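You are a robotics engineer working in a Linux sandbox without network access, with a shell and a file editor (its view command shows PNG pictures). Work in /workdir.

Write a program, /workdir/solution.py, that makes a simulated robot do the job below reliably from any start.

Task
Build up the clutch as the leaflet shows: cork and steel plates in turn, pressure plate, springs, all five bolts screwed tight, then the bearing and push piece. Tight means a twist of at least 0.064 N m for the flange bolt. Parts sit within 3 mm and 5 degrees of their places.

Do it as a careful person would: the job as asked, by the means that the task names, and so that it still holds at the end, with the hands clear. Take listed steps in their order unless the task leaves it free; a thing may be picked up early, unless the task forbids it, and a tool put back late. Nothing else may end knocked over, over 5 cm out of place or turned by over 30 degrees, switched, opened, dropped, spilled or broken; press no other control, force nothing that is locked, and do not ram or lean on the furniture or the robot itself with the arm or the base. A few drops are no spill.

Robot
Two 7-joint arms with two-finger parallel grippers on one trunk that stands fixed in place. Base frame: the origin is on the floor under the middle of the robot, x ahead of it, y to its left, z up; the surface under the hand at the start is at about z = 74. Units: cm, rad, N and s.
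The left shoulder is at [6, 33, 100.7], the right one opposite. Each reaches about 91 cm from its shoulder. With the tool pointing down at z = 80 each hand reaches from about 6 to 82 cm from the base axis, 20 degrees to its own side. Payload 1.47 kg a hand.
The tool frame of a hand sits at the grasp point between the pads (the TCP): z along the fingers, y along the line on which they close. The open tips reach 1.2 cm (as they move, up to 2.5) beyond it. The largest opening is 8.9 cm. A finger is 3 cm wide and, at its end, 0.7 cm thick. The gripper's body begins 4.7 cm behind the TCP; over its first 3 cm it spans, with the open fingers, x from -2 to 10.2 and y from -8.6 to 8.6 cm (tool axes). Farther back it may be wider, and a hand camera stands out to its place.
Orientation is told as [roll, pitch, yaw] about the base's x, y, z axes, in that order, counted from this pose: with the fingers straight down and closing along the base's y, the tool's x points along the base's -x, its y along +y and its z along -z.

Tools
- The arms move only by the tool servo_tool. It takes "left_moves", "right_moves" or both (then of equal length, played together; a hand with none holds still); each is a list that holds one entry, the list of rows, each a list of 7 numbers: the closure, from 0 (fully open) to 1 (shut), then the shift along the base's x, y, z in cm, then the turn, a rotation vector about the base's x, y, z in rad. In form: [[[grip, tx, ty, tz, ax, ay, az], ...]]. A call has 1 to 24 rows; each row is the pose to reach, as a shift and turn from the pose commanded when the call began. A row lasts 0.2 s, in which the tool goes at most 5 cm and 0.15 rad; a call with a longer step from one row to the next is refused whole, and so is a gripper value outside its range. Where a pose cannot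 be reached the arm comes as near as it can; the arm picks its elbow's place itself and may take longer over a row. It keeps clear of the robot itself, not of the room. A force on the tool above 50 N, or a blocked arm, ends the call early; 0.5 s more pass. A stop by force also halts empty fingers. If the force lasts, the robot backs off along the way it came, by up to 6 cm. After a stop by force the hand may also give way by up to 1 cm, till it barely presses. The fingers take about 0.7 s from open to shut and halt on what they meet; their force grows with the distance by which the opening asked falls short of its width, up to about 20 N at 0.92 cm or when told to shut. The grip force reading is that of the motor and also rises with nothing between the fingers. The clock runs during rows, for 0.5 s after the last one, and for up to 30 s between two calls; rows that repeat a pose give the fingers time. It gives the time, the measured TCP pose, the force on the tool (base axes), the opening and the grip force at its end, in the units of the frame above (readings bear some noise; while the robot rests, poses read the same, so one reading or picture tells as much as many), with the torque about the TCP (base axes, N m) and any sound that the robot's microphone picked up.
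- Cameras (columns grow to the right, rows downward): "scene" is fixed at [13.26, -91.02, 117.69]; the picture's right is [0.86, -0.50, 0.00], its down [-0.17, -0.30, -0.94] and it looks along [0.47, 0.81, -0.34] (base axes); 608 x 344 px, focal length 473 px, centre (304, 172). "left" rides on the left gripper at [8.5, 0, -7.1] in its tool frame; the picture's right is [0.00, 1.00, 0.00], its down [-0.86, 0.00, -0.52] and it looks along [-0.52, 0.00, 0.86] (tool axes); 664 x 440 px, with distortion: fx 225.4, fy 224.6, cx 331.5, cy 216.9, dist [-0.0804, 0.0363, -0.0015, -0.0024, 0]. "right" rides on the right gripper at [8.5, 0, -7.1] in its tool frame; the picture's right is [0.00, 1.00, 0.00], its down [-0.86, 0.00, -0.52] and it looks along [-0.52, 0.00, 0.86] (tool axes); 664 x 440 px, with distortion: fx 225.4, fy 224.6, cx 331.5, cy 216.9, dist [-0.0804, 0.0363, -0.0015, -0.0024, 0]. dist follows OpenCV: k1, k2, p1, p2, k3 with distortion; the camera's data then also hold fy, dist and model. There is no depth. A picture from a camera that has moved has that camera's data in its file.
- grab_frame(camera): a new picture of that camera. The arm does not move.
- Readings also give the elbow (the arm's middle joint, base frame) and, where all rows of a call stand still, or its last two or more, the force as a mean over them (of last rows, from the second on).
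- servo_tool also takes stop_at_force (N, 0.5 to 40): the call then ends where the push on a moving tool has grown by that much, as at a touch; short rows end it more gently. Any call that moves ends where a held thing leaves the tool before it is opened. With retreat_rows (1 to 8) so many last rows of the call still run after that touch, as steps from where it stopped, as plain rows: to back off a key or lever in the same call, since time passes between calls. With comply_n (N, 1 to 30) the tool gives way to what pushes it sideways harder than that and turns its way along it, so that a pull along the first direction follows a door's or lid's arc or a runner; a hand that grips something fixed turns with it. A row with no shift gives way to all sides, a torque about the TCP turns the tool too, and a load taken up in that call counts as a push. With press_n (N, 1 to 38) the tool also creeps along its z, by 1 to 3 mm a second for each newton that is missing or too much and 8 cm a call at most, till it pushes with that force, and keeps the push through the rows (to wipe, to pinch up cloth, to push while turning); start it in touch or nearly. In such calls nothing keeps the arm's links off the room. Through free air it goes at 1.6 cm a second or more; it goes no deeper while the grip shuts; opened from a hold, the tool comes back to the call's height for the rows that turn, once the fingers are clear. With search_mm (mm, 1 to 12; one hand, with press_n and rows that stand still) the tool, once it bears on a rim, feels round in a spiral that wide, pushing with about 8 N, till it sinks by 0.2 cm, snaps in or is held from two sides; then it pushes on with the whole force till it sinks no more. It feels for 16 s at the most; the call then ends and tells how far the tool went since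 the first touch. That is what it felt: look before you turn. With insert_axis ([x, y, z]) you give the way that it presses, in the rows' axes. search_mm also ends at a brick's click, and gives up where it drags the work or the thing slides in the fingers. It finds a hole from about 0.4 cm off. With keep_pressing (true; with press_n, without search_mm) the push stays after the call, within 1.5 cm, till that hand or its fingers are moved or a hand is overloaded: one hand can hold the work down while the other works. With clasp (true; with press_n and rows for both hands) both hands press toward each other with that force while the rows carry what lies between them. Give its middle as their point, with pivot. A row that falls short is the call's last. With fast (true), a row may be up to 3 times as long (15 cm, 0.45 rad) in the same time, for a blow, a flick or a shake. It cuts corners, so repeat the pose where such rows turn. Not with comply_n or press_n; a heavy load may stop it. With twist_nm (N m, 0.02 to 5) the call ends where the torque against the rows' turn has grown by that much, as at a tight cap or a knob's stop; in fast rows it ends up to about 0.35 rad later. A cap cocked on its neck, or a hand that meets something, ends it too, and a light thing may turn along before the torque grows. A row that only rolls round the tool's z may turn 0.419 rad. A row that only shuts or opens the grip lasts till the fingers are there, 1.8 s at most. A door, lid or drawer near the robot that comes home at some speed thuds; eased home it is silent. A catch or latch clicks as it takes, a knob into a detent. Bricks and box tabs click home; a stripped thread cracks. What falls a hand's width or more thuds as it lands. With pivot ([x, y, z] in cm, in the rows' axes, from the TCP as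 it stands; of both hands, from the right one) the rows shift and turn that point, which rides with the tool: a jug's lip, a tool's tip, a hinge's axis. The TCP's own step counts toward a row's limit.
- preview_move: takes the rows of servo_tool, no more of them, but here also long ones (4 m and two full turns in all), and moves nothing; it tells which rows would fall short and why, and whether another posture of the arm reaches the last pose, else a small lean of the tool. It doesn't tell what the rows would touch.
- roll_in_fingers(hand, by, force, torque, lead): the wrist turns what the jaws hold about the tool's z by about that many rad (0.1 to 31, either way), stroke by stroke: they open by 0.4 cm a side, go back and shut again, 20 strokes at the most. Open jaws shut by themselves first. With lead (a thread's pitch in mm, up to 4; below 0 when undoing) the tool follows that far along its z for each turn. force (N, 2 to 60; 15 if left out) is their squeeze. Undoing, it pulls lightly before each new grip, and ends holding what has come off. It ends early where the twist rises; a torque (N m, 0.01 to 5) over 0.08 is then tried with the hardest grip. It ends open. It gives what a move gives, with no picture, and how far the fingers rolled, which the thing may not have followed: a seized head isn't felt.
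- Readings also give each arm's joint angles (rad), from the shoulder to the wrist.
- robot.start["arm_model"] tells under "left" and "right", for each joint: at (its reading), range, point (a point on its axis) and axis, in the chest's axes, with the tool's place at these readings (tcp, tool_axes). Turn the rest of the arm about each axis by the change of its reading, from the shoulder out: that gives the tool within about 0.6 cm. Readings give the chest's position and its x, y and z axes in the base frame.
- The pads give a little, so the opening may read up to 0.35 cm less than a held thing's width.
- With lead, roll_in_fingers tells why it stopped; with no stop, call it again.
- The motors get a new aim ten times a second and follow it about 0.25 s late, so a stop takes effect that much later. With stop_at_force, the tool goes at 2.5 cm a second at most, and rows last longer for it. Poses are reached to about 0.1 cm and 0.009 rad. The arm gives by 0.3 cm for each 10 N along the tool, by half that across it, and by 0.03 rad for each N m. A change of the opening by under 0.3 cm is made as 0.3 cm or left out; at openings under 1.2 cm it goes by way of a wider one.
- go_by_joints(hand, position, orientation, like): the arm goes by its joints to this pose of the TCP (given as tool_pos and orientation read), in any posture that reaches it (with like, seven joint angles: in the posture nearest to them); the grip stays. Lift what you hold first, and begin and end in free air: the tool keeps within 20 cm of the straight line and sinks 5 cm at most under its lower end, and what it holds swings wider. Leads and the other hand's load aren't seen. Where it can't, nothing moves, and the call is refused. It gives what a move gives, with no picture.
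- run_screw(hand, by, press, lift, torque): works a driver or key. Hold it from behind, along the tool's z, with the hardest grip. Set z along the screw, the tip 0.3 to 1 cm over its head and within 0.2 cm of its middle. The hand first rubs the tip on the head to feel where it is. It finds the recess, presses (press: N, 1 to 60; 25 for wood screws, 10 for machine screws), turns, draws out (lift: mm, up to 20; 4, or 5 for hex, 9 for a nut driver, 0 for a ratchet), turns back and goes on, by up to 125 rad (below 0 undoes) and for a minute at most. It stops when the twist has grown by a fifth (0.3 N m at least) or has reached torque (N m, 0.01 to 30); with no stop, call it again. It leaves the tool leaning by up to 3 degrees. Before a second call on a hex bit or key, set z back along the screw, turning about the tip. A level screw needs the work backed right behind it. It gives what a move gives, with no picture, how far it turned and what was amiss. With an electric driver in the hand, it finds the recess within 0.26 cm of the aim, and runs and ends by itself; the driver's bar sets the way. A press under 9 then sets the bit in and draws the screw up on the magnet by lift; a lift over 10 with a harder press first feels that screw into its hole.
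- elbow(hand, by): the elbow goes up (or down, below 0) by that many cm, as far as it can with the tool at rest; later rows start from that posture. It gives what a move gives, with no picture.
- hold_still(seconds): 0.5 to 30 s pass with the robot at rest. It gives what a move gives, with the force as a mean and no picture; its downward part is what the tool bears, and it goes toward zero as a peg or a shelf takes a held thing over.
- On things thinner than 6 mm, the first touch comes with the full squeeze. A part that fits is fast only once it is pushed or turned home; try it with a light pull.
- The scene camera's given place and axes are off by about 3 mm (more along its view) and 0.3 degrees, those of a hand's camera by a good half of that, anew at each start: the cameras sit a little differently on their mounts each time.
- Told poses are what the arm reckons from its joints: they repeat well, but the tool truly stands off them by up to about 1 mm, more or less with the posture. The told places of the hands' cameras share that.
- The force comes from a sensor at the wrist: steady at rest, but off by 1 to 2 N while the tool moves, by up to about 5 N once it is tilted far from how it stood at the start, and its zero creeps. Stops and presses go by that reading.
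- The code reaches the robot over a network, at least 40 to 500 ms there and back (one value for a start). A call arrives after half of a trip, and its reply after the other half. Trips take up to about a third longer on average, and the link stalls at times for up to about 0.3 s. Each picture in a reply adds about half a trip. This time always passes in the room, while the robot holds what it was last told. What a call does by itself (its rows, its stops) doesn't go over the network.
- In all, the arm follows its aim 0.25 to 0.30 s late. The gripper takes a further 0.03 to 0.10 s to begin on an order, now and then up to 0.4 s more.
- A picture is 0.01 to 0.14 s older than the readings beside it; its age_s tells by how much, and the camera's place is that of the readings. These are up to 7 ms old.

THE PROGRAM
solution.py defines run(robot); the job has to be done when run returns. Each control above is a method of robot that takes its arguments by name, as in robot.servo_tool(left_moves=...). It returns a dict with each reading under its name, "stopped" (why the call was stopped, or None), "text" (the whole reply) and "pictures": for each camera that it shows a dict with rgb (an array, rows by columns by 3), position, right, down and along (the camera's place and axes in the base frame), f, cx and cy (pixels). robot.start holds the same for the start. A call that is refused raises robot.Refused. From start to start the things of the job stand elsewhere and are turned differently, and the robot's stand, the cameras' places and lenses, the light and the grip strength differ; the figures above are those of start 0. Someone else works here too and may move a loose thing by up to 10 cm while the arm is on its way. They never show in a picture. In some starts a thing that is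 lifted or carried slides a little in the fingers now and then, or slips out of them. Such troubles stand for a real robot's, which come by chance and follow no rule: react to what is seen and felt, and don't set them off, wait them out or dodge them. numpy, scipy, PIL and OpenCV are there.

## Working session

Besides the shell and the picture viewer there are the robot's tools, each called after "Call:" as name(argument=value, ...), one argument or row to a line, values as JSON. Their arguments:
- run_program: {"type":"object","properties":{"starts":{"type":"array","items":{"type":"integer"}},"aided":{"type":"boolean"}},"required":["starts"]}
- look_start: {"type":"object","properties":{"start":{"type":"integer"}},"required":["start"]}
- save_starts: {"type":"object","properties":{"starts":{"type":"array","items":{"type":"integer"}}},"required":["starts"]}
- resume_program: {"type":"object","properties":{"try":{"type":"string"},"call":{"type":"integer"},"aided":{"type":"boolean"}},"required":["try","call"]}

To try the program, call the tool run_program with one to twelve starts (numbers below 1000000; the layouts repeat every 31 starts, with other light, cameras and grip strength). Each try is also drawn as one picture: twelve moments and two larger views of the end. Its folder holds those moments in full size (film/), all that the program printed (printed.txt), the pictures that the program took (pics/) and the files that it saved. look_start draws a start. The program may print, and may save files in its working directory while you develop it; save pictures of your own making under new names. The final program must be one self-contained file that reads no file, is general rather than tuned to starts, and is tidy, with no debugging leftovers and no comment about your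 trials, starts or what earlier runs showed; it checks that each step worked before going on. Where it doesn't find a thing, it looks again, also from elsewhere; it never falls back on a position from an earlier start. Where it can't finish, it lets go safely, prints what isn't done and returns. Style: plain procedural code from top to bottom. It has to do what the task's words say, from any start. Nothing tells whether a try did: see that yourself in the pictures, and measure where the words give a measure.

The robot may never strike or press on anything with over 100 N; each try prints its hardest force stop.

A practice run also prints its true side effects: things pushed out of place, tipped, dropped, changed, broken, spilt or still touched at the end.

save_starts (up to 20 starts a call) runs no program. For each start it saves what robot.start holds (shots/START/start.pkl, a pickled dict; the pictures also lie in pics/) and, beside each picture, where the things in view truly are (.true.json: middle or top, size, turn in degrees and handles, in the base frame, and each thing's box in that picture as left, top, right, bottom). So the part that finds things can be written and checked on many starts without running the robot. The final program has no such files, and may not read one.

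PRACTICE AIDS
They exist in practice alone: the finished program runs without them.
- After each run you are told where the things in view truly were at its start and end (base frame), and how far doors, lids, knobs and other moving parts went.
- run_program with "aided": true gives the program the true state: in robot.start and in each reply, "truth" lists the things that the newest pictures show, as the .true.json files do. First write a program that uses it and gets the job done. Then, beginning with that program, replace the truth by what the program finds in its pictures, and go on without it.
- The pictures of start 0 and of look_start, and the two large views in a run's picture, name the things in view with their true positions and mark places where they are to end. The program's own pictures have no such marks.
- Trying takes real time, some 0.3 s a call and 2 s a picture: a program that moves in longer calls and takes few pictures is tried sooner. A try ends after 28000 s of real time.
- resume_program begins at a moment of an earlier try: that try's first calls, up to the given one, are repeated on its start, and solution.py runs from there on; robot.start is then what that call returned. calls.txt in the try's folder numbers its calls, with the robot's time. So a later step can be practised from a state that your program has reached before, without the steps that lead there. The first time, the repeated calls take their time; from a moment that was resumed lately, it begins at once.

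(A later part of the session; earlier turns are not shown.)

```bash
cd /workdir; cat dev/d_plan.py
```

```text
# ---------------------------------------------------------------- getting about

PARKED = {hand: (np.array([33., 44. * side, 97.]), turn_z(1.6 * side) @ POINTING_DOWN) for hand, side in SIDE.items()}


def box_points(box, spacing):
    steps = [np.linspace(low, high, int(np.ceil((high - low) / s)) + 1) for low, high, s in zip(box[::2], box[1::2], spacing)]
    return np.stack(np.meshgrid(*steps), -1).reshape(-1, 3)


@lru_cache
def hand_points(opening, width):
    """Points, in tool axes, that fill the room the hand takes while it closes from an opening to a width."""
    stroke = np.array([0, 0, (opening - width) / 2, 0, 0, 0])
    finger = np.vstack([box_points(box - stroke, spacing) for box, spacing in zip(FINGER_BOXES, ((.3, .25, .8), (.5, .45, .9), (.7, .7, 1)))])
    knuckles = opening / 2 + 4.3
    return np.vstack([on_finger(finger, -1, opening), on_finger(finger, 1, opening),
                      box_points((-2.2, 2.2, -knuckles, knuckles, -8, -4.7), (1.1, 1, 1.7)),
                      box_points((2, 11, -3, 3, -12, -6.2), (1.2, 1.2, 2)), box_points((-4.5, 4.5, -6.5, 6.5, -22, -7.7), (2, 2, 3))])


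def clearance(terrain, p, R, points):
    placed = points @ R.T + p
    return (placed[:, 2] - terrain[cell_of(placed)]).min()


def obstacles(without=None):
    return fixtures() + [part for part in world.parts if part is not without]


def as_held(held, p, R):
    """The held part as a thing in the room, with the tool at this pose."""
    part = thing(held.kind, p + R @ held.centre)
    set_attitude(part, R @ held.axes)
    return part


def check_hold(hand):
    held = world.held[hand]
    if held and gap(hand) < held.width * .55:
        world.held[hand], world.stale = None, True
        raise Setback(f'the {held.kind} slipped out')


def travel(hand, p, R, opening=None, alone=True):
    """Takes a hand to a pose in free air, rising over whatever is on the way."""
    if alone:
        park(OTHER[hand])
    held, (p0, R0) = world.held[hand], pose(hand)
    path, height = swing_path(hand, p, R, 1 if held else 1.7), BENCH
    if world.ground is not None:
        terrain = cv2.dilate(heights(obstacles()), disc(1.2 / CELL))
        points = hand_points(round(max(gap(hand), opening or 0), 1), 0)
        if held:
            points = np.vstack([points, *hulls(as_held(held, np.zeros(3), np.eye(3)))])
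        needed = [(q[2] + 1 - clearance(terrain, q, Q, points), q[2]) for q, Q in [(p0, R0), *path]]
        if any(need > z for need, z in needed):
            height = max(needed)[0]
    usual = posture(hand, p0, R0)
    contorted = usual is not None and abs(usual - joints(hand)).max() > .9
    height += 4 * contorted
    if p0[2] < height:
        move(hand, level(p0) + UP * height, step=3.)
    if opening is not None:
        world.closure[hand] = float(np.clip(1 - opening / WIDEST, 0, 1))
    top = np.maximum(p, level(p) + UP * height)
    if contorted: log('   contorted', hand, joints(hand), usual)  #D
    if not (contorted and go_by_joints(hand, top, R)):
        follow(hand, [(np.maximum(q, level(q) + UP * height), Q) for q, Q in path], fast=not held)
    check_hold(hand)
    if norm(pose(hand)[0] - top) > 1.5 or angle_between(pose(hand)[1], R) > .12:
        log('   fell short', hand, top, pose(hand)[0], joints(hand))  #D
        move(hand, pose(hand)[0] + 4 * UP)
        if not go_by_joints(hand, top + 4 * UP, R):
            raise Setback('the arm found no way')
    if norm(pose(hand)[0] - p) > .3 or abs(gap(hand) - (opening or gap(hand))) > .3:
        move(hand, p, R, step=3.)
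    check_hold(hand)
    if norm(pose(hand)[0] - p) > .6:
        raise Setback('the hand did not get there')


def park(hand):
    if norm(pose(hand)[0] - PARKED[hand][0]) > 3:
        travel(hand, *PARKED[hand], alone=False)


def look(hand):
    reply = world.robot.grab_frame(camera=hand)
    world.truth = reply.get('truth'); world.count += 1  #D
    world.meta.append(dict(hand=hand, pic={k: v for k, v in reply['pictures'][hand].items() if k != 'rgb'}, pose=pose(hand), gap=gap(hand), truth=world.truth, time=world.readings['time'], name=sys._getframe(1).f_code.co_name, held=world.held[hand] and dict(vars(world.held[hand])), correction=world.correction[hand])); pickle.dump(world.meta, open('meta.pkl', 'wb'))  #D
    return make_view(hand, reply['pictures'][hand], pose(hand), gap(hand))


def viewpoints(hand, target, without=None):
    """Two tool poses from which the camera sees a place from well apart, or as many as there are."""
    terrain = heights(obstacles(without))
    padded, bearing, options = cv2.dilate(terrain, disc(1.2 / CELL)), heading(target - shoulder(hand)), []
    for lean, yaw in product((0, .25, .5, .75), np.linspace(-2.6, 2.6, 11)):
        R = turn(-polar(bearing + PI / 2, lean)) @ turn_z(bearing + PI + yaw) @ POINTING_DOWN
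        sight = R @ unit(CAMERA_LOOKS + [.07, 0, 0])
        lines = target + circle(1., 6, .3)[:, None] - np.arange(1.5, 12, .5)[:, None] * sight
        hidden = (lines[..., 2] < terrain[cell_of(lines)]).any(1).mean()
        for distance in (16, 19, 22, 26):
            p = target - distance * sight - R @ CAMERA_AT
            if clearance(padded, p, R, hand_points(3., 0)) > 1.2:
                if posture(hand, p, R) is not None:
                    options.append(Record(p=p, R=R, sight=sight, yaw=yaw, cost=distance / 30 + .3 * lean + 3 * hidden))
                break
    pairs = list(combinations(options, 2)) or [(option, option) for option in options]
    if not pairs:
        return 99, []
    costs = [a.cost + b.cost + 2.5 * max(.9 - norm(a.sight - b.sight), 0) + .1 * abs(a.yaw - b.yaw) for a, b in pairs]
    now = joints(hand)[6]
    return min(costs), sorted(pairs[np.argmin(costs)], key=lambda o: abs(posture(hand, o.p, o.R)[6] - now))


def look_round(hand, spots):
    views = []
    for spot in spots:
        travel(hand, spot.p, spot.R, 3.)
        views.append(look(hand))
    return views


# ---------------------------------------------------------------- grips

# The width between the pads, and from where to where along the axis the finger tips may end, in a grip from above.
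END_GRIP = {'spring': (1.5, .7, 1.05), 'bolt': (1.25, .22, .65), 'push piece': (1.6, .5, .8), 'bearing': (2.55, -.1, .2),
            'plate': (3.15, .7, 1.15)}
# The width between the pads, and how far behind the part's middle they begin, in a grip that leaves its top free.
SIDE_GRIP = {'spring': (1.5, -.1), 'bolt': (.55, .45), 'push piece': (.95, .35)}
# The height of a part's middle where it first can touch on its way in, and where it is to be let go.
ENTRY = {'cork': 80.9, 'steel': 80.8, 'plate': 84.25, 'spring': 84.25, 'bolt': 83.75, 'bearing': 82.8, 'push piece': 84.}
SEATED = {'cork': 80.5, 'steel': 80.5, 'plate': 80.7, 'spring': 80.9, 'bolt': 83.3, 'bearing': 82.3, 'push piece': 82.8}


def tool_axes(closing, lean):
    z = turn(closing * lean) @ -UP
    return np.stack([np.cross(closing, z), closing, z], -1)


def ring_grips(part):
    """Grips on a ring's wall: use, tool axes, place of the tips, width, how much higher they may be, and cost."""
    radius, width = (5.45, 1.8) if part.kind == 'cork' else (5.1, 1.6)
    for angle, lean in product(np.arange(0, 2 * PI, PI / 45), (0, -.14, .14, -.28, .28)):
        outward = unit(polar(angle) - part.axis * (polar(angle) @ part.axis))
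        for sign in (-1, 1):
            yield ('fit', tool_axes(sign * polar(angle), lean), part.centre + radius * outward + UP * (SHAPES[part.kind][0][1] - .35),
                   width, .45, 3 * abs(lean))


def body_grips(part):
    """Grips across a whole part, in the same terms: from its top, from its side for passing it on, or anyhow."""
    tilted = abs(part.axis[2]) < .99
    square = heading(part.axis) + PI / 2 if tilted else 0
    outline_points = np.vstack(hulls(part)) - part.centre
    for k, lean, offset in product(range(24), (0, -.1, .1, -.2, .2, -.3, .3, -.4, .4, -.5, .5, -.62, .62, -.8, .8), (0, -.8, .8)):
        R = tool_axes(polar(square + k * PI / 12), lean)
        x, closing, z = R.T
        cost = 1.5 * abs(lean) + .6 * abs(offset)
        for axis in [part.axis, -part.axis][:1 + (part.kind in ('spring', 'bearing'))] if k % 12 == 0 or not tilted else ():
            slant = np.arccos(np.clip(-z @ axis, -1, 1))
            if slant < .65:
                width, deepest, highest = END_GRIP[part.kind]
                deepest += {'bolt': .67, 'plate': 1.1 + abs(offset)}.get(part.kind, 0) * np.tan(slant)
                yield 'fit', R, part.centre + deepest * axis + offset * x, width, highest - deepest, cost + slant, axis
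            elif part.kind in SIDE_GRIP and 1.5 < slant < 2.1 and x @ axis > 0 and offset == 0:
                width, edge = SIDE_GRIP[part.kind]
                tips = part.centre - (edge + .3) * axis / (x @ axis) - 1.2 * x + .42 * z
                yield 'pass', R, tips, width, .2, cost, axis
        if part.kind in SMALL and k % 2 == 0:
            low, high = (outline_points @ closing).min(), (outline_points @ closing).max()
            tips = part.centre + (low + high) / 2 * closing + .5 * z + offset * x + .6 * UP * max(part.axis[2], 0) * (part.kind in HEADED)
            yield 'rough', R, tips, high - low, .6, cost + 1 + abs(np.sin(k * PI / 6)) * tilted + (k % 12 == 6) * tilted * .4, part.axis


def possible_grips(part):
    """The grips for which the hand has room, cheapest first."""
    terrain = heights(obstacles(part))
    padded, grips = cv2.dilate(terrain, disc(.5 / CELL)), []
    for use, R, tips, width, spare, cost, *axis in (ring_grips if part.kind in RINGS else body_grips)(part):
        width = round(width, 1)
        p = tips - tip_reach(width) * R[:, 2]
        for slack in (1.3, .8):
            opening = round(max(width + slack, 1.6), 1)
            rise = max(.08 - clearance(terrain, p, R, hand_points(opening, width)), 0)
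            if rise <= spare:
                tight = clearance(padded, p + rise * UP, R, hand_points(opening, width)) < 0
                axes = attitude(part) if not axis or axis[0] @ part.axis > 0 else attitude(part) @ POINTING_DOWN
                grips.append(Record(use=use, p=p + rise * UP, R=R, width=width, opening=opening, axes=axes,
                                    cost=cost + 2 * rise + .5 * tight + 1.3 - slack))
    return sorted(grips, key=lambda grip: grip.cost)


def hold_of(part, grip, p, R):
    """How a part sits in the fingers once they have closed on it at this pose."""
    centre, axes = R.T @ (part.centre - p), R.T @ grip.axes
    if part.kind not in RINGS and grip.use != 'rough':
        centre[1] = 0
        axes = turn_onto(axes[:, 2], unit(axes[:, 2] * [1, 0, 1])) @ axes
    return Record(kind=part.kind, centre=centre, axes=axes, width=grip.width)


def end_hold(kind):
    width, deepest, _ = END_GRIP[kind]
    return Record(kind=kind, centre=UP * (tip_reach(width) + deepest + .12), axes=POINTING_DOWN, width=width)


def reaches(hand, p, R, above):
    return posture(hand, p, R) is not None and posture(hand, p + above * UP, R) is not None


def seat_pose(hand, held, seat, wrist=0., firmly=.15):
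    """The tool pose in which to let a held part go at its seat, or None. Wrist is the last joint's wished angle."""
    count, options = REPEATS.get(held.kind, 18), []
    points = hand_points(round(held.width + .7, 1), round(held.width, 1))
    for k in range(count):
        R = turn_z(world.basket.yaw + 2 * PI * k / count) @ held.axes.T
        p = level(seat) + UP * SEATED[held.kind] - R @ held.centre
        if held.kind in RINGS:
            off_gap = abs(wrap(heading(-R @ held.centre * [1, 1, 0] + tip_reach(held.width) * R[:, 2]) - world.basket.yaw - PI, 2 * PI / 5))
            short, cost = WALL_TOP - (points @ R[2] + p[2]).min(), off_gap + 30 * max(off_gap - .19, 0)
        else:
            short = cost = max(.1 - clearance(world.seat_terrain, p, R, points), 0)
        p = p + short * UP
        if cost < {'bolt': .1, 'push piece': 1.}.get(held.kind, 2.4) and reaches(hand, p, R, 4):
            options.append((cost + firmly * abs(posture(hand, p, R)[6] - wrist), k, p, R))
    return min(options)[2:] if options else None


def clear_spot():
    """The free piece of mat that is nearest to the middle in front of the robot."""
    room = cv2.distanceTransform((world.free_mat & (heights(obstacles()) == BENCH)).astype(np.uint8), cv2.DIST_L2, 5) * CELL
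    points = map_points(BENCH)
    return points[np.unravel_index((norm(points - [42, 0, BENCH]) + 5 * np.maximum(5.5 - room, 0)).argmin(), room.shape)]


def rest_pose(hand, held, R0, spot, terrain):
    """The cost and the tool pose for setting a part down so that it is easier to take next time, or None."""
    axis = R0 @ held.axes[:, 2]
    upright = held.kind not in SIDE_GRIP or (held.kind != 'bolt' and axis[2] > .85)
    tilt = LYING_TILT.get(held.kind, 0) * (not upright)
    away = unit(level(axis if norm(level(axis)) > .1 else R0[:, 2] * axis[2] + .01 * R0[:, 0]))
    swing = turn_vector(turn_onto(axis, away * np.sin(tilt) + UP * np.cos(tilt)))
    points, options = hand_points(round(held.width + 1, 1), round(held.width, 1)), []
    for share, yaw in product((1, .75, .5, .25, 0), np.arange(12) * PI / 6):
        R = turn_z(yaw) @ turn(share * swing) @ R0
        if R[2, 2] < -.62:
            part = as_held(held, np.zeros(3), R)
            p = spot - level(part.centre) + UP * (.05 - lowest(SHAPES[held.kind], part.centre, part.axis))
            drop = max(.1 - clearance(terrain, p, R, points), 0)
            facing = (held.kind in HEADED and not upright) * max(abs(heading(part.axis)) - 1.2, 0)
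            options.append((2 * (1 - share) * norm(swing) + 1.5 * drop + facing + .3 * R[0, 0] * -1 - .3 * R[0, 2], p + drop * UP, R))
    return next((option for option in sorted(options, key=lambda o: o[0]) if reaches(hand, *option[1:], 6)), None)


def plan_grip(part, seat):
    """The hand and the grip for a part: straight to its seat, else by way of the other hand, else to set it down."""
    world.seat_terrain = heights(fixtures())
    choices = []
    for grip, hand in product(possible_grips(part), SIDE):
        if SIDE[hand] * grip.p[1] > -24 and norm(grip.p - 20 * grip.R[:, 2] - shoulder(hand)) < 73:
            failed = sum(norm(grip.p - p) < 1.5 and angle_between(grip.R, R) < .4 for p, R in world.failed_grips)
            away = min(norm(pose(hand)[0] - grip.p) / 40, .4) + .12 * angle_between(pose(hand)[1], grip.R)
            choices.append((grip.cost + failed + away + max(norm(grip.p - shoulder(hand)) - 68, 0) / 20, hand, grip))
    choices.sort(key=lambda choice: choice[0])

    def reachable(uses, most):
        found = 0
        for cost, hand, grip in choices:
            if found < most and grip.use in uses and reaches(hand, grip.p, grip.R, 7):
                found += 1
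                yield cost, hand, grip

    if seat is not None:
        for cost, hand, grip in reachable(['fit'], 150):
            if cost < 4.5 and seat_pose(hand, hold_of(part, grip, grip.p, grip.R), seat):
                return hand, grip, 'seat'
        for cost, hand, grip in reachable(['pass'], 40):
            if cost < 4.5 and seat_pose(OTHER[hand], end_hold(part.kind), seat):
                return hand, grip, 'pass'
    spot, terrain, plans = clear_spot(), heights(obstacles(part)), []
    for cost, hand, grip in reachable(['fit', 'pass', 'rough'], 60):
        rest = rest_pose(hand, hold_of(part, grip, grip.p, grip.R), grip.R, spot, terrain)
        if rest:
            plans.append((cost + rest[0], hand, grip))
    return (*min(plans, key=lambda plan: plan[0])[1:], 'rest') if plans else None
```

```bash
cd /workdir; cat dev/e_job.py
```

```text
# ---------------------------------------------------------------- taking stock

def truth_of(kind, p):  #D
    names = {'cork': 'cork', 'steel': 'steel', 'plate': 'pressure', 'spring': 'spring', 'bolt': 'bolt', 'bearing': 'bearing', 'push piece': 'push'}  #D
    found = [t for t in world.truth or [] if names[kind] in t['name'] and norm(np.array(t['centre']) - p) < 3]  #D
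    t = found and min(found, key=lambda t: norm(np.array(t['centre']) - p))  #D
    return 'TRUTH %s yaw %d tilt %d' % (np.round(np.array(t['centre']) - p, 2).tolist(), t['yaw'], t['tilt']) if t else ''  #D
def tell(what, part):  #D
    log(what, part.kind, part.centre, 'tilt %d yaw %d fit %.2f pic %d' % (np.degrees(np.arccos(min(part.axis[2], 1))), np.degrees(part.yaw), part.fit, world.count), truth_of(part.kind, part.centre))  #D
def survey_views(middle):
    """Pictures from straight above the bench; their places vary from round to round."""
    views, shift = [], 5 * polar(2.4 * world.surveys) * (world.surveys > 0)
    R = turn_z(PI) @ turn([0, .547, 0]) @ POINTING_DOWN
    for hand in sorted(SIDE, key=lambda hand: -norm(pose(hand)[0] - PARKED[hand][0])):
        for x, y in ((-12, 40), (9, 40), (9, 13), (-12, 13)):
            p = np.array([middle[0] + x, middle[1] * .6 + y * SIDE[hand], 103]) + shift - R @ CAMERA_AT
            if posture(hand, p, R) is not None:
                travel(hand, p, R, 2.8)
                views.append(look(hand))
    world.surveys += 1
    return views


def map_bench(views):
    flat = find_flat(views)
    rings = [part for part in flat if part.kind in RINGS]
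    places = rings + [rack for rack in world.racks if all(norm(level(rack.centre - ring.centre)) > 4 for ring in rings)]
    racks = [find_rack(views_of(views, level(place.centre) + WOOD_TOP * UP, 3), place, flat) for place in places]
    world.racks = [rack for rack in racks if rack]
    map_ground(views, flat)
    world.parts = flat


def survey(views=None):
    """Looks over the whole bench and lists the loose parts anew."""
    views = views or survey_views(world.basket.centre)
    map_bench(views)
    small = find_small(views, obstacles(), map_points(BENCH))
    world.parts += [part for part in small if part.fit > .5 + .1 * max(abs(part.centre[1] - world.basket.centre[1]) - 50, 0)]
    world.stale = False
    log('SURVEY', *['%s%s' % (part.kind[:3], np.round(part.centre[:2]).astype(int).tolist()) for part in world.parts])  #D


def get_bearings():
    """Finds the basket, calibrates both hand cameras on its posts and takes stock. False if there is no basket."""
    first = [make_view(hand, world.readings['pictures'][hand], pose(hand), gap(hand)) for hand in SIDE]
    for hand in SIDE:
        if not go_by_joints(hand, PARKED[hand][0] + 2 * UP, PARKED[hand][1]):
            park(hand)
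    basket = find_basket(first)
    for _ in range(3):
        views = survey_views(basket.centre if basket else np.array([60., 0, 0]))
        world.basket = basket = find_basket(views)
        if not basket:
            continue
        map_bench(views)
        for hand in ('right', 'left'):
            near = views_of([view for view in views if view.hand == hand], posts().mean(0), 2)
            if calibrate(hand, look_round(hand, viewpoints(hand, posts().mean(0))[1]) + near):
                world.centre[hand] = world.basket.centre.copy()
        if len(world.centre) == 2:
            world.basket.centre = (world.centre['left'] + world.centre['right']) / 2
            for view in views:
                aim(view, world.correction[view.hand])
            survey(views)
            return True
    return False


def forget(part):
    world.parts = [other for other in world.parts if other is not part]


def inspect(part, hand):
    """Looks closely at a small part and at what lies round it. Returns the part as it is now, and the pictures."""
    cost, spots = viewpoints(hand, part.centre, part)
    if cost > 2.6:
        other_cost, other_spots = viewpoints(OTHER[hand], part.centre, part)
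        if other_cost < cost - .5:
            hand, spots = OTHER[hand], other_spots
    views = look_round(hand, spots)
    if not views:
        forget(part)
        raise Setback(f'the {part.kind} cannot be seen')
    world.parts = [other for other in world.parts if other.kind not in SMALL or norm(other.centre - part.centre) > 3]
    x, y = cell_of(part.centre)
    found = find_small(views, obstacles(), map_points(BENCH)[max(x - 26, 0):x + 27, max(y - 26, 0):y + 27])
    world.parts += [other for other in found if other.fit > .55]
    alike = [other for other in found if other.fit > .55 and other.kind == part.kind]
    if not alike:
        log('   not found; saw', [(o.kind, o.centre.round(1).tolist(), round(o.fit, 2)) for o in found], 'pic', world.count)  #D
        raise Setback(f'the {part.kind} is not where it was')
    return min(alike, key=lambda other: norm(other.centre - part.centre)), views


def look_again(hand, part, views):
    """Refines a part's place with one more picture; it must still be there."""
    views.append(look(hand))
    before = part.centre
    if part.kind in SMALL:
        bundles, spacing = rays_round(views[-1:], part, obstacles(part))
        shown = len(bundles[0][2]) and (outside(SHAPES[part.kind][:1], before[None], part.axis[None], *bundles[0][:2])[0] < 0)
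        there = np.sum(shown) * spacing ** 2 < .8 or bundles[0][2][shown].mean() > .5
        fit_small(views, part, obstacles(part))
    else:
        there = fit_flat(views[-1:], part, obstacles(part)).fit > .55
    tell(' hover', part)  #D
    if not there or norm(part.centre - before) > 1.5:
        forget(part)
        world.stale = True
        raise Setback(f'the {part.kind} has moved')


# ---------------------------------------------------------------- handling

def lower(hand, p, R, step=.2, force=3):
    """Goes gently to a pose; returns how far short of it a touch stopped the hand."""
    stopped = move(hand, p, R, step=step, stop_at_force=force)['stopped']
    check_hold(hand)
    return float(norm(pose(hand)[0] - p)) if stopped else 0.


def let_go(hand, by=.8):
    held, world.held[hand] = world.held[hand], None
    move(hand, opening=max(gap(hand) + by, 1.6), rest=1)
    return held


def pick(part, seat):
    """Takes a part up. Returns the hand, and whether it is to seat it, pass it on or set it down."""
    views, plan = [], plan_grip(part, seat)
    if part.kind in SMALL:
        part, views = inspect(part, plan[0] if plan else 'left' if part.centre[1] > 0 else 'right')
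        tell(' seen', part)  #D
        plan = plan_grip(part, seat)
    for _ in range(3):
        if not plan:
            part.tries += 1
            return None, part
        hand, grip, purpose = plan
        hover = grip.p + UP * (1.3 + max(np.vstack(hulls(part))[:, 2].max() - grip.p[2] + tip_reach(grip.width), 0) + 1.5 * norm(grip.R[:2, 2]))
        if views and views[-1].hand == hand and norm(pose(hand)[0] - hover) < 1.2 and angle_between(pose(hand)[1], grip.R) < .3:
            break
        travel(hand, hover, grip.R, grip.opening)
        look_again(hand, part, views)
        plan = plan_grip(part, seat)
    else:
        if not plan:
            return None, part
        hand, grip, purpose = plan
        travel(hand, grip.p + 4 * UP, grip.R, grip.opening)
    log(' grip', hand, grip.use, purpose, 'lean %.2f cost %.1f open %.1f' % (np.arccos(-grip.R[2, 2]), grip.cost, grip.opening), grip.p)  #D
    world.failed_grips.append((grip.p, grip.R))
    part.tries += 1
    move(hand, level(grip.p) + UP * max(pose(hand)[0][2] - .8, grip.p[2] + 1), grip.R, grip.opening)
    settle(hand, level(grip.p) + UP * pose(hand)[0][2], grip.R, .07)
    short = lower(hand, grip.p, grip.R, .3)
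    if short < .3:
        p, R = pose(hand)
        move(hand, opening=0)
    log(' shut', 'short', short, 'gap', gap(hand), 'of', grip.width, pose(hand)[0] - grip.p, world.readings[hand + '_contact_force'])  #D
    if short >= .3 or not grip.width * .55 < gap(hand) < grip.width + .45:
        move(hand, opening=grip.opening)
        move(hand, pose(hand)[0] + 3 * UP)
        raise Setback(f'the grip on the {part.kind} failed')
    world.failed_grips.pop()
    forget(part)
    world.held[hand] = hold_of(part, grip, p, R)
    world.held[hand].width = gap(hand)
    move(hand, p + 3.5 * UP, R, step=.7)
    check_hold(hand)
    return hand, purpose


def measure_hold(hand, view):
    """Corrects, from a picture of this hand's camera, how the part sits in the fingers."""
    held, (p, R) = world.held[hand], view.tool
    part = as_held(held, p, R)
    tell('  expected', part)  #D
    if held.kind in SMALL:
        start, axis = part.centre, part.axis
        bundles, spacing = rays_round([view], part, obstacles())

        def prior(centres, axes):
            return np.hstack([(centres - start) @ R * [1.5, 12, 8], (axes - axis) @ R * [10, 30, 10]])

        if len(bundles[0][2]) > 150:
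            _, part.centre, part.axis, part.fit = match_silhouettes(bundles, spacing, SHAPES[held.kind], start, axis[None], prior)
    else:
        fit_flat([view], part, reaches=(7, 4, 2.5, 1.5), keep_yaw=True)
    tell('  measured', part)  #D
    if part.fit > .5 and held.kind not in SMALL:
        held.centre, held.axes = R.T @ (part.centre - p), R.T @ attitude(part)


def pass_over(giver):
    """Hands a part that is held by its side to the other hand, which takes it by its top."""
    held, taker, meeting = world.held[giver], OTHER[giver], np.array([41., 0., 90.])
    half = np.arccos(-held.axes[2, 2]) / 2
    giving, taking = (np.array([0, -SIDE[hand] * np.sin(half), -np.cos(half)]) for hand in (giver, taker))
    R, Q = frame(-taking, giving), frame([-1, 0, 0], taking)
    travel(giver, meeting - R @ held.centre, R)
    settle(giver, meeting - R @ held.centre, R, .08)
    measure_hold(giver, look(giver))
    wanted = end_hold(held.kind)
    p = as_held(held, *pose(giver)).centre - Q @ wanted.centre
    travel(taker, p - 5 * taking, Q, wanted.width + 1.4, alone=False)
    move(taker, p - 1.6 * taking, Q, step=1.5)
    settle(taker, p - 1.6 * taking, Q, .07)
    short = lower(taker, p, Q, .3, 4)
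    wanted.centre = pose(taker)[1].T @ (as_held(held, *pose(giver)).centre - pose(taker)[0]) * [1, 0, 1]
    move(taker, opening=0)
    log(' pass', 'short', short, pose(taker)[0] - p, 'gap', gap(taker), world.readings[taker + '_contact_force'])  #D
    taken = abs(gap(taker) - wanted.width) < .3
    if taken:
        world.held[taker] = wanted
        let_go(giver, 1.4)
    leaver = giver if taken else taker
    if not taken:
        move(taker, opening=wanted.width + 1.4)
    move(leaver, pose(leaver)[0] - 6 * pose(leaver)[1][:, 2], step=1.5)
    park(leaver)
    if not taken:
        raise Setback(f'the {held.kind} was not taken over')
    check_hold(taker)
    return taker


def set_down(hand):
    """Lays the held part on free mat where both hands reach it."""
    held = world.held[hand]
    rest = rest_pose(hand, held, pose(hand)[1], clear_spot(), heights(obstacles()))
    if not rest:
        R = turn_z(heading(clear_spot() - shoulder(hand)) + PI) @ POINTING_DOWN
        rest = 0, clear_spot() + UP * (8 if held.kind in SMALL else 12), R
    _, p, R = rest
    travel(hand, p + 2 * UP, R)
    lower(hand, p - .1 * UP, R, .25)
    part = as_held(let_go(hand, 1.4), *pose(hand))
    part.centre[2] += BENCH - lowest(SHAPES[part.kind], part.centre, part.axis)
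    move(hand, pose(hand)[0] + 4 * UP, step=1.5)
    world.parts.append(part)
    log(' set down', part.kind, part.centre, part.axis)  #D
    return part


def seat_offset(hand, view):
    """Where this picture shows the basket, against where it is thought to be."""
    held = as_held(world.held[hand], *view.tool)
    view.free = view.free * (1 - painted(view, [held] + [part for part in world.fitted if part.kind == 'bolt'], .1))
    numbers, places = sight_posts(view, .45)
    shift = np.median(places - posts()[numbers], 0) if len(numbers) else world.centre[hand] - world.basket.centre
    log('  posts', numbers, shift, world.centre[hand] - world.basket.centre)  #D
    return shift


def feel_in(hand, p, R, entry):
    """Lowers a part to p, feeling round for the way in if it stops at the height where it would enter."""
    needed = min(.6, (entry - p[2]) / 2)
    for offset in np.vstack([np.zeros(3), circle(.14, 5), circle(.28, 9), circle(.42, 12)]):
        above = level(p + offset) + UP * (entry + .45)
        move(hand, above, R)
        settle(hand, above, R)
        short = lower(hand, p + offset, R, .15, 2.5)
        log('  feel', offset[:2], 'depth', entry - pose(hand)[0][2], 'short', short, world.readings[hand + '_contact_force'])  #D
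        if short == 0 or pose(hand)[0][2] < entry - needed:
            return
        move(hand, pose(hand)[0] + .6 * UP)
    raise Setback(f'the {world.held[hand].kind} does not go in')


def seat_part(hand, seat):
    """Brings the held part over its seat, puts it in and lets go."""
    held = world.held[hand]
    if held.kind not in SMALL:
        measure_hold(hand, look(hand))
    shift = world.centre[hand] - world.basket.centre
    for aimed in (False, True):
        world.seat_terrain = heights(fixtures())
        found = seat_pose(hand, held, seat, joints(hand)[6] * (held.kind != 'bolt' or aimed), 3 if aimed else .15)
        if not found:
            raise Setback(f'the {held.kind} is held askew')
        p, R = found[0] + shift, found[1]
        entry = ENTRY[held.kind] - (R @ held.centre)[2]
        hover = level(p) + UP * (max(entry, p[2]) + (1.3 if held.kind not in RINGS else 3))
        if not aimed:
            travel(hand, hover, R)
            view = look(hand)
            measure_hold(hand, view)
            shift = seat_offset(hand, view)
    if angle_between(pose(hand)[1], R) > .25:
        travel(hand, hover, R)
    log(' seat', hand, p, 'entry', entry, 'lean %.2f q7 %.1f' % (np.arccos(-R[2, 2]), joints(hand)[6]))  #D
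    if held.kind == 'bolt':
        settle(hand, level(p) + UP * (entry + .4), R)
        lower(hand, level(p) + UP * (entry + .1), R, .1)
        reply = move(hand, rest=4, press_n=6, search_mm=4, insert_axis=[0, 0, -1])
        check_hold(hand)
        log('  search depth', entry - pose(hand)[0][2], pose(hand)[0] - p, [l for l in reply['text'].split('\n') if 'first touch' in l])  #D
        if not reply['stopped'] or pose(hand)[0][2] > entry - .15:
            raise Setback('the bolt does not find its hole')
    elif p[2] > entry - .15:
        settle(hand, p + UP, R)
        short = lower(hand, p - .15 * UP * (held.kind in RINGS), R, .15, 2.5)
        log('  lowered', short, pose(hand)[0] - p)  #D
    else:
        feel_in(hand, p, R, entry)
    let_go(hand, .7)
    move(hand, pose(hand)[0] + 3.5 * UP, step=1.2)
    return shift


def tighten(hand, seat):
    """Screws the bolt that stands in a post's bore tight."""
    for hand in (hand, OTHER[hand]):
        p = level(seat + world.centre[hand] - world.basket.centre) + UP * (SEATED['bolt'] + .3 + tip_reach(1.2))
        R = turn_z(heading(p - shoulder(hand)) + PI) @ POINTING_DOWN
        if reaches(hand, p, R, 2):
            break
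    travel(hand, p + 2.5 * UP, R, 2.6)
    view = look(hand)
    settle(hand, p + 1.2 * UP, R)
    short = lower(hand, p, R)
    log(' screw', hand, 'short', short, joints(hand)[6])  #D
    for _ in range(3):
        reply = call('roll_in_fingers', hand=hand, by=31, lead=1., torque=.1)
        log('  rolled', [l[:200] for l in reply['text'].split('\n') if 'roll' in l], pose(hand)[0] - p, gap(hand))  #D
        if reply['stopped']:
            break
    world.closure[hand] = 1 - gap(hand) / WIDEST
    move(hand, pose(hand)[0] + 3 * UP, step=1.5)
    return 'twist' in (reply['stopped'] or '')


def lying_on(ring):
    """A small part that would be lifted with a ring or the plate, or None."""
    inner, outer = (0, 5.8) if ring.kind == 'plate' else (4.5, 6.05)
    for part in world.parts:
        if part.kind in SMALL:
            points = (np.vstack([*hulls(part), part.centre]) - ring.centre) @ attitude(ring)
            if ((norm(points[:, :2]) > inner) & (norm(points[:, :2]) < outer) & (points[:, 2] > 0)).any():
                return part


def choose(kind):
    """The loose part of a kind that promises the least trouble, or None."""
    def trouble(part):
        distance = norm(part.centre - world.basket.centre) / 100
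        return part.tries + distance + (1 - part.fit) * 2 + (bool(lying_on(part)) if kind not in SMALL else 1 - abs(part.axis[2]))
    return min((part for part in world.parts if part.kind == kind), key=trouble, default=None)


def attempt(kind, seat):
    """One go at fitting a part of this kind; False if it only served to get ready for the next."""
    if world.stale or not choose(kind):
        survey()
    part = choose(kind)
    if not part:
        raise Setback(f'no {kind} is to be seen')
    log('TRY', kind, part.centre, part.tries)  #D
    in_the_way = lying_on(part) if kind not in SMALL else None
    hand, purpose = pick(in_the_way or part, None if in_the_way else seat)
    if hand is None:
        near = [other for other in world.parts if other.kind in SMALL and 0 < norm(other.centre - purpose.centre) < 9]
        if not near:
            raise Setback(f'there is no room to grip the {kind}')
        hand, purpose = pick(min(near, key=lambda other: other.tries + norm(other.centre - purpose.centre) / 9), None)
        if hand is None:
            raise Setback(f'there is no room to grip the {kind}')
    if purpose == 'rest':
        set_down(hand)
        return False
    if purpose == 'pass':
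        hand = pass_over(hand)
    seat_part(hand, seat)
    look(hand)  #D
    tell(' done', thing(kind, level(seat) + UP * {'cork': 79, 'steel': 79, 'bolt': 83.3}.get(kind, SEATED[kind])))  #D
    if kind == 'bolt' and not tighten(hand, seat):
        raise Setback('the bolt did not get tight')
    if kind not in RINGS:
        world.fitted.append(thing(kind, level(seat) + UP * (82.75 if kind == 'bolt' else SEATED[kind]), yaw=world.basket.yaw))
    return True


def empty_hands():
    for hand in SIDE:
        if world.held[hand]:
            move(hand, pose(hand)[0] + 3 * UP, step=1.5)
            set_down(hand)


def fit(kind, seat):
    for _ in range(12):
        try:
            empty_hands()
            if attempt(kind, seat):
                return True
        except Setback as setback:
            print('Trying again:', setback)
            log('SETBACK', setback)  #D
    return False


def run(robot):
    vars(world).update(
        robot=robot, readings=dict(robot.start), arms=robot.start['arm_model'], chest=np.array(robot.start['chest position']),
        closure=dict.fromkeys(SIDE, 0.), held=dict.fromkeys(SIDE), correction=dict.fromkeys(SIDE, np.zeros(6)),
        mat_colour=dict.fromkeys(SIDE, (-.32, -.12, 80)), centre={}, ground=None, racks=[], parts=[], fitted=[],
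        failed_grips=[], surveys=0, stale=True)
    world.meta, world.count, world.truth = [], 0, None  #D
    if not get_bearings():
        print('Not done: the clutch basket was not found.')
        return
    middle = world.basket.centre
    steps = [(kind, middle) for kind in ['cork', 'steel'] * 3 + ['cork', 'plate']]
    steps += [(kind, post) for kind in ('spring', 'bolt') for post in posts()]
    steps += [('bearing', middle), ('push piece', middle)]
    for number, (kind, seat) in enumerate(steps):
        log('== STEP', number, kind)  #D
        if not fit(kind, seat):
            print('Not done:', ', '.join(kind for kind, _ in steps[number:]))
            break
        world.stale |= kind == 'plate'
    else:
        print('The clutch is built up.')
    empty_hands()
    for hand in SIDE:
        park(hand)
```

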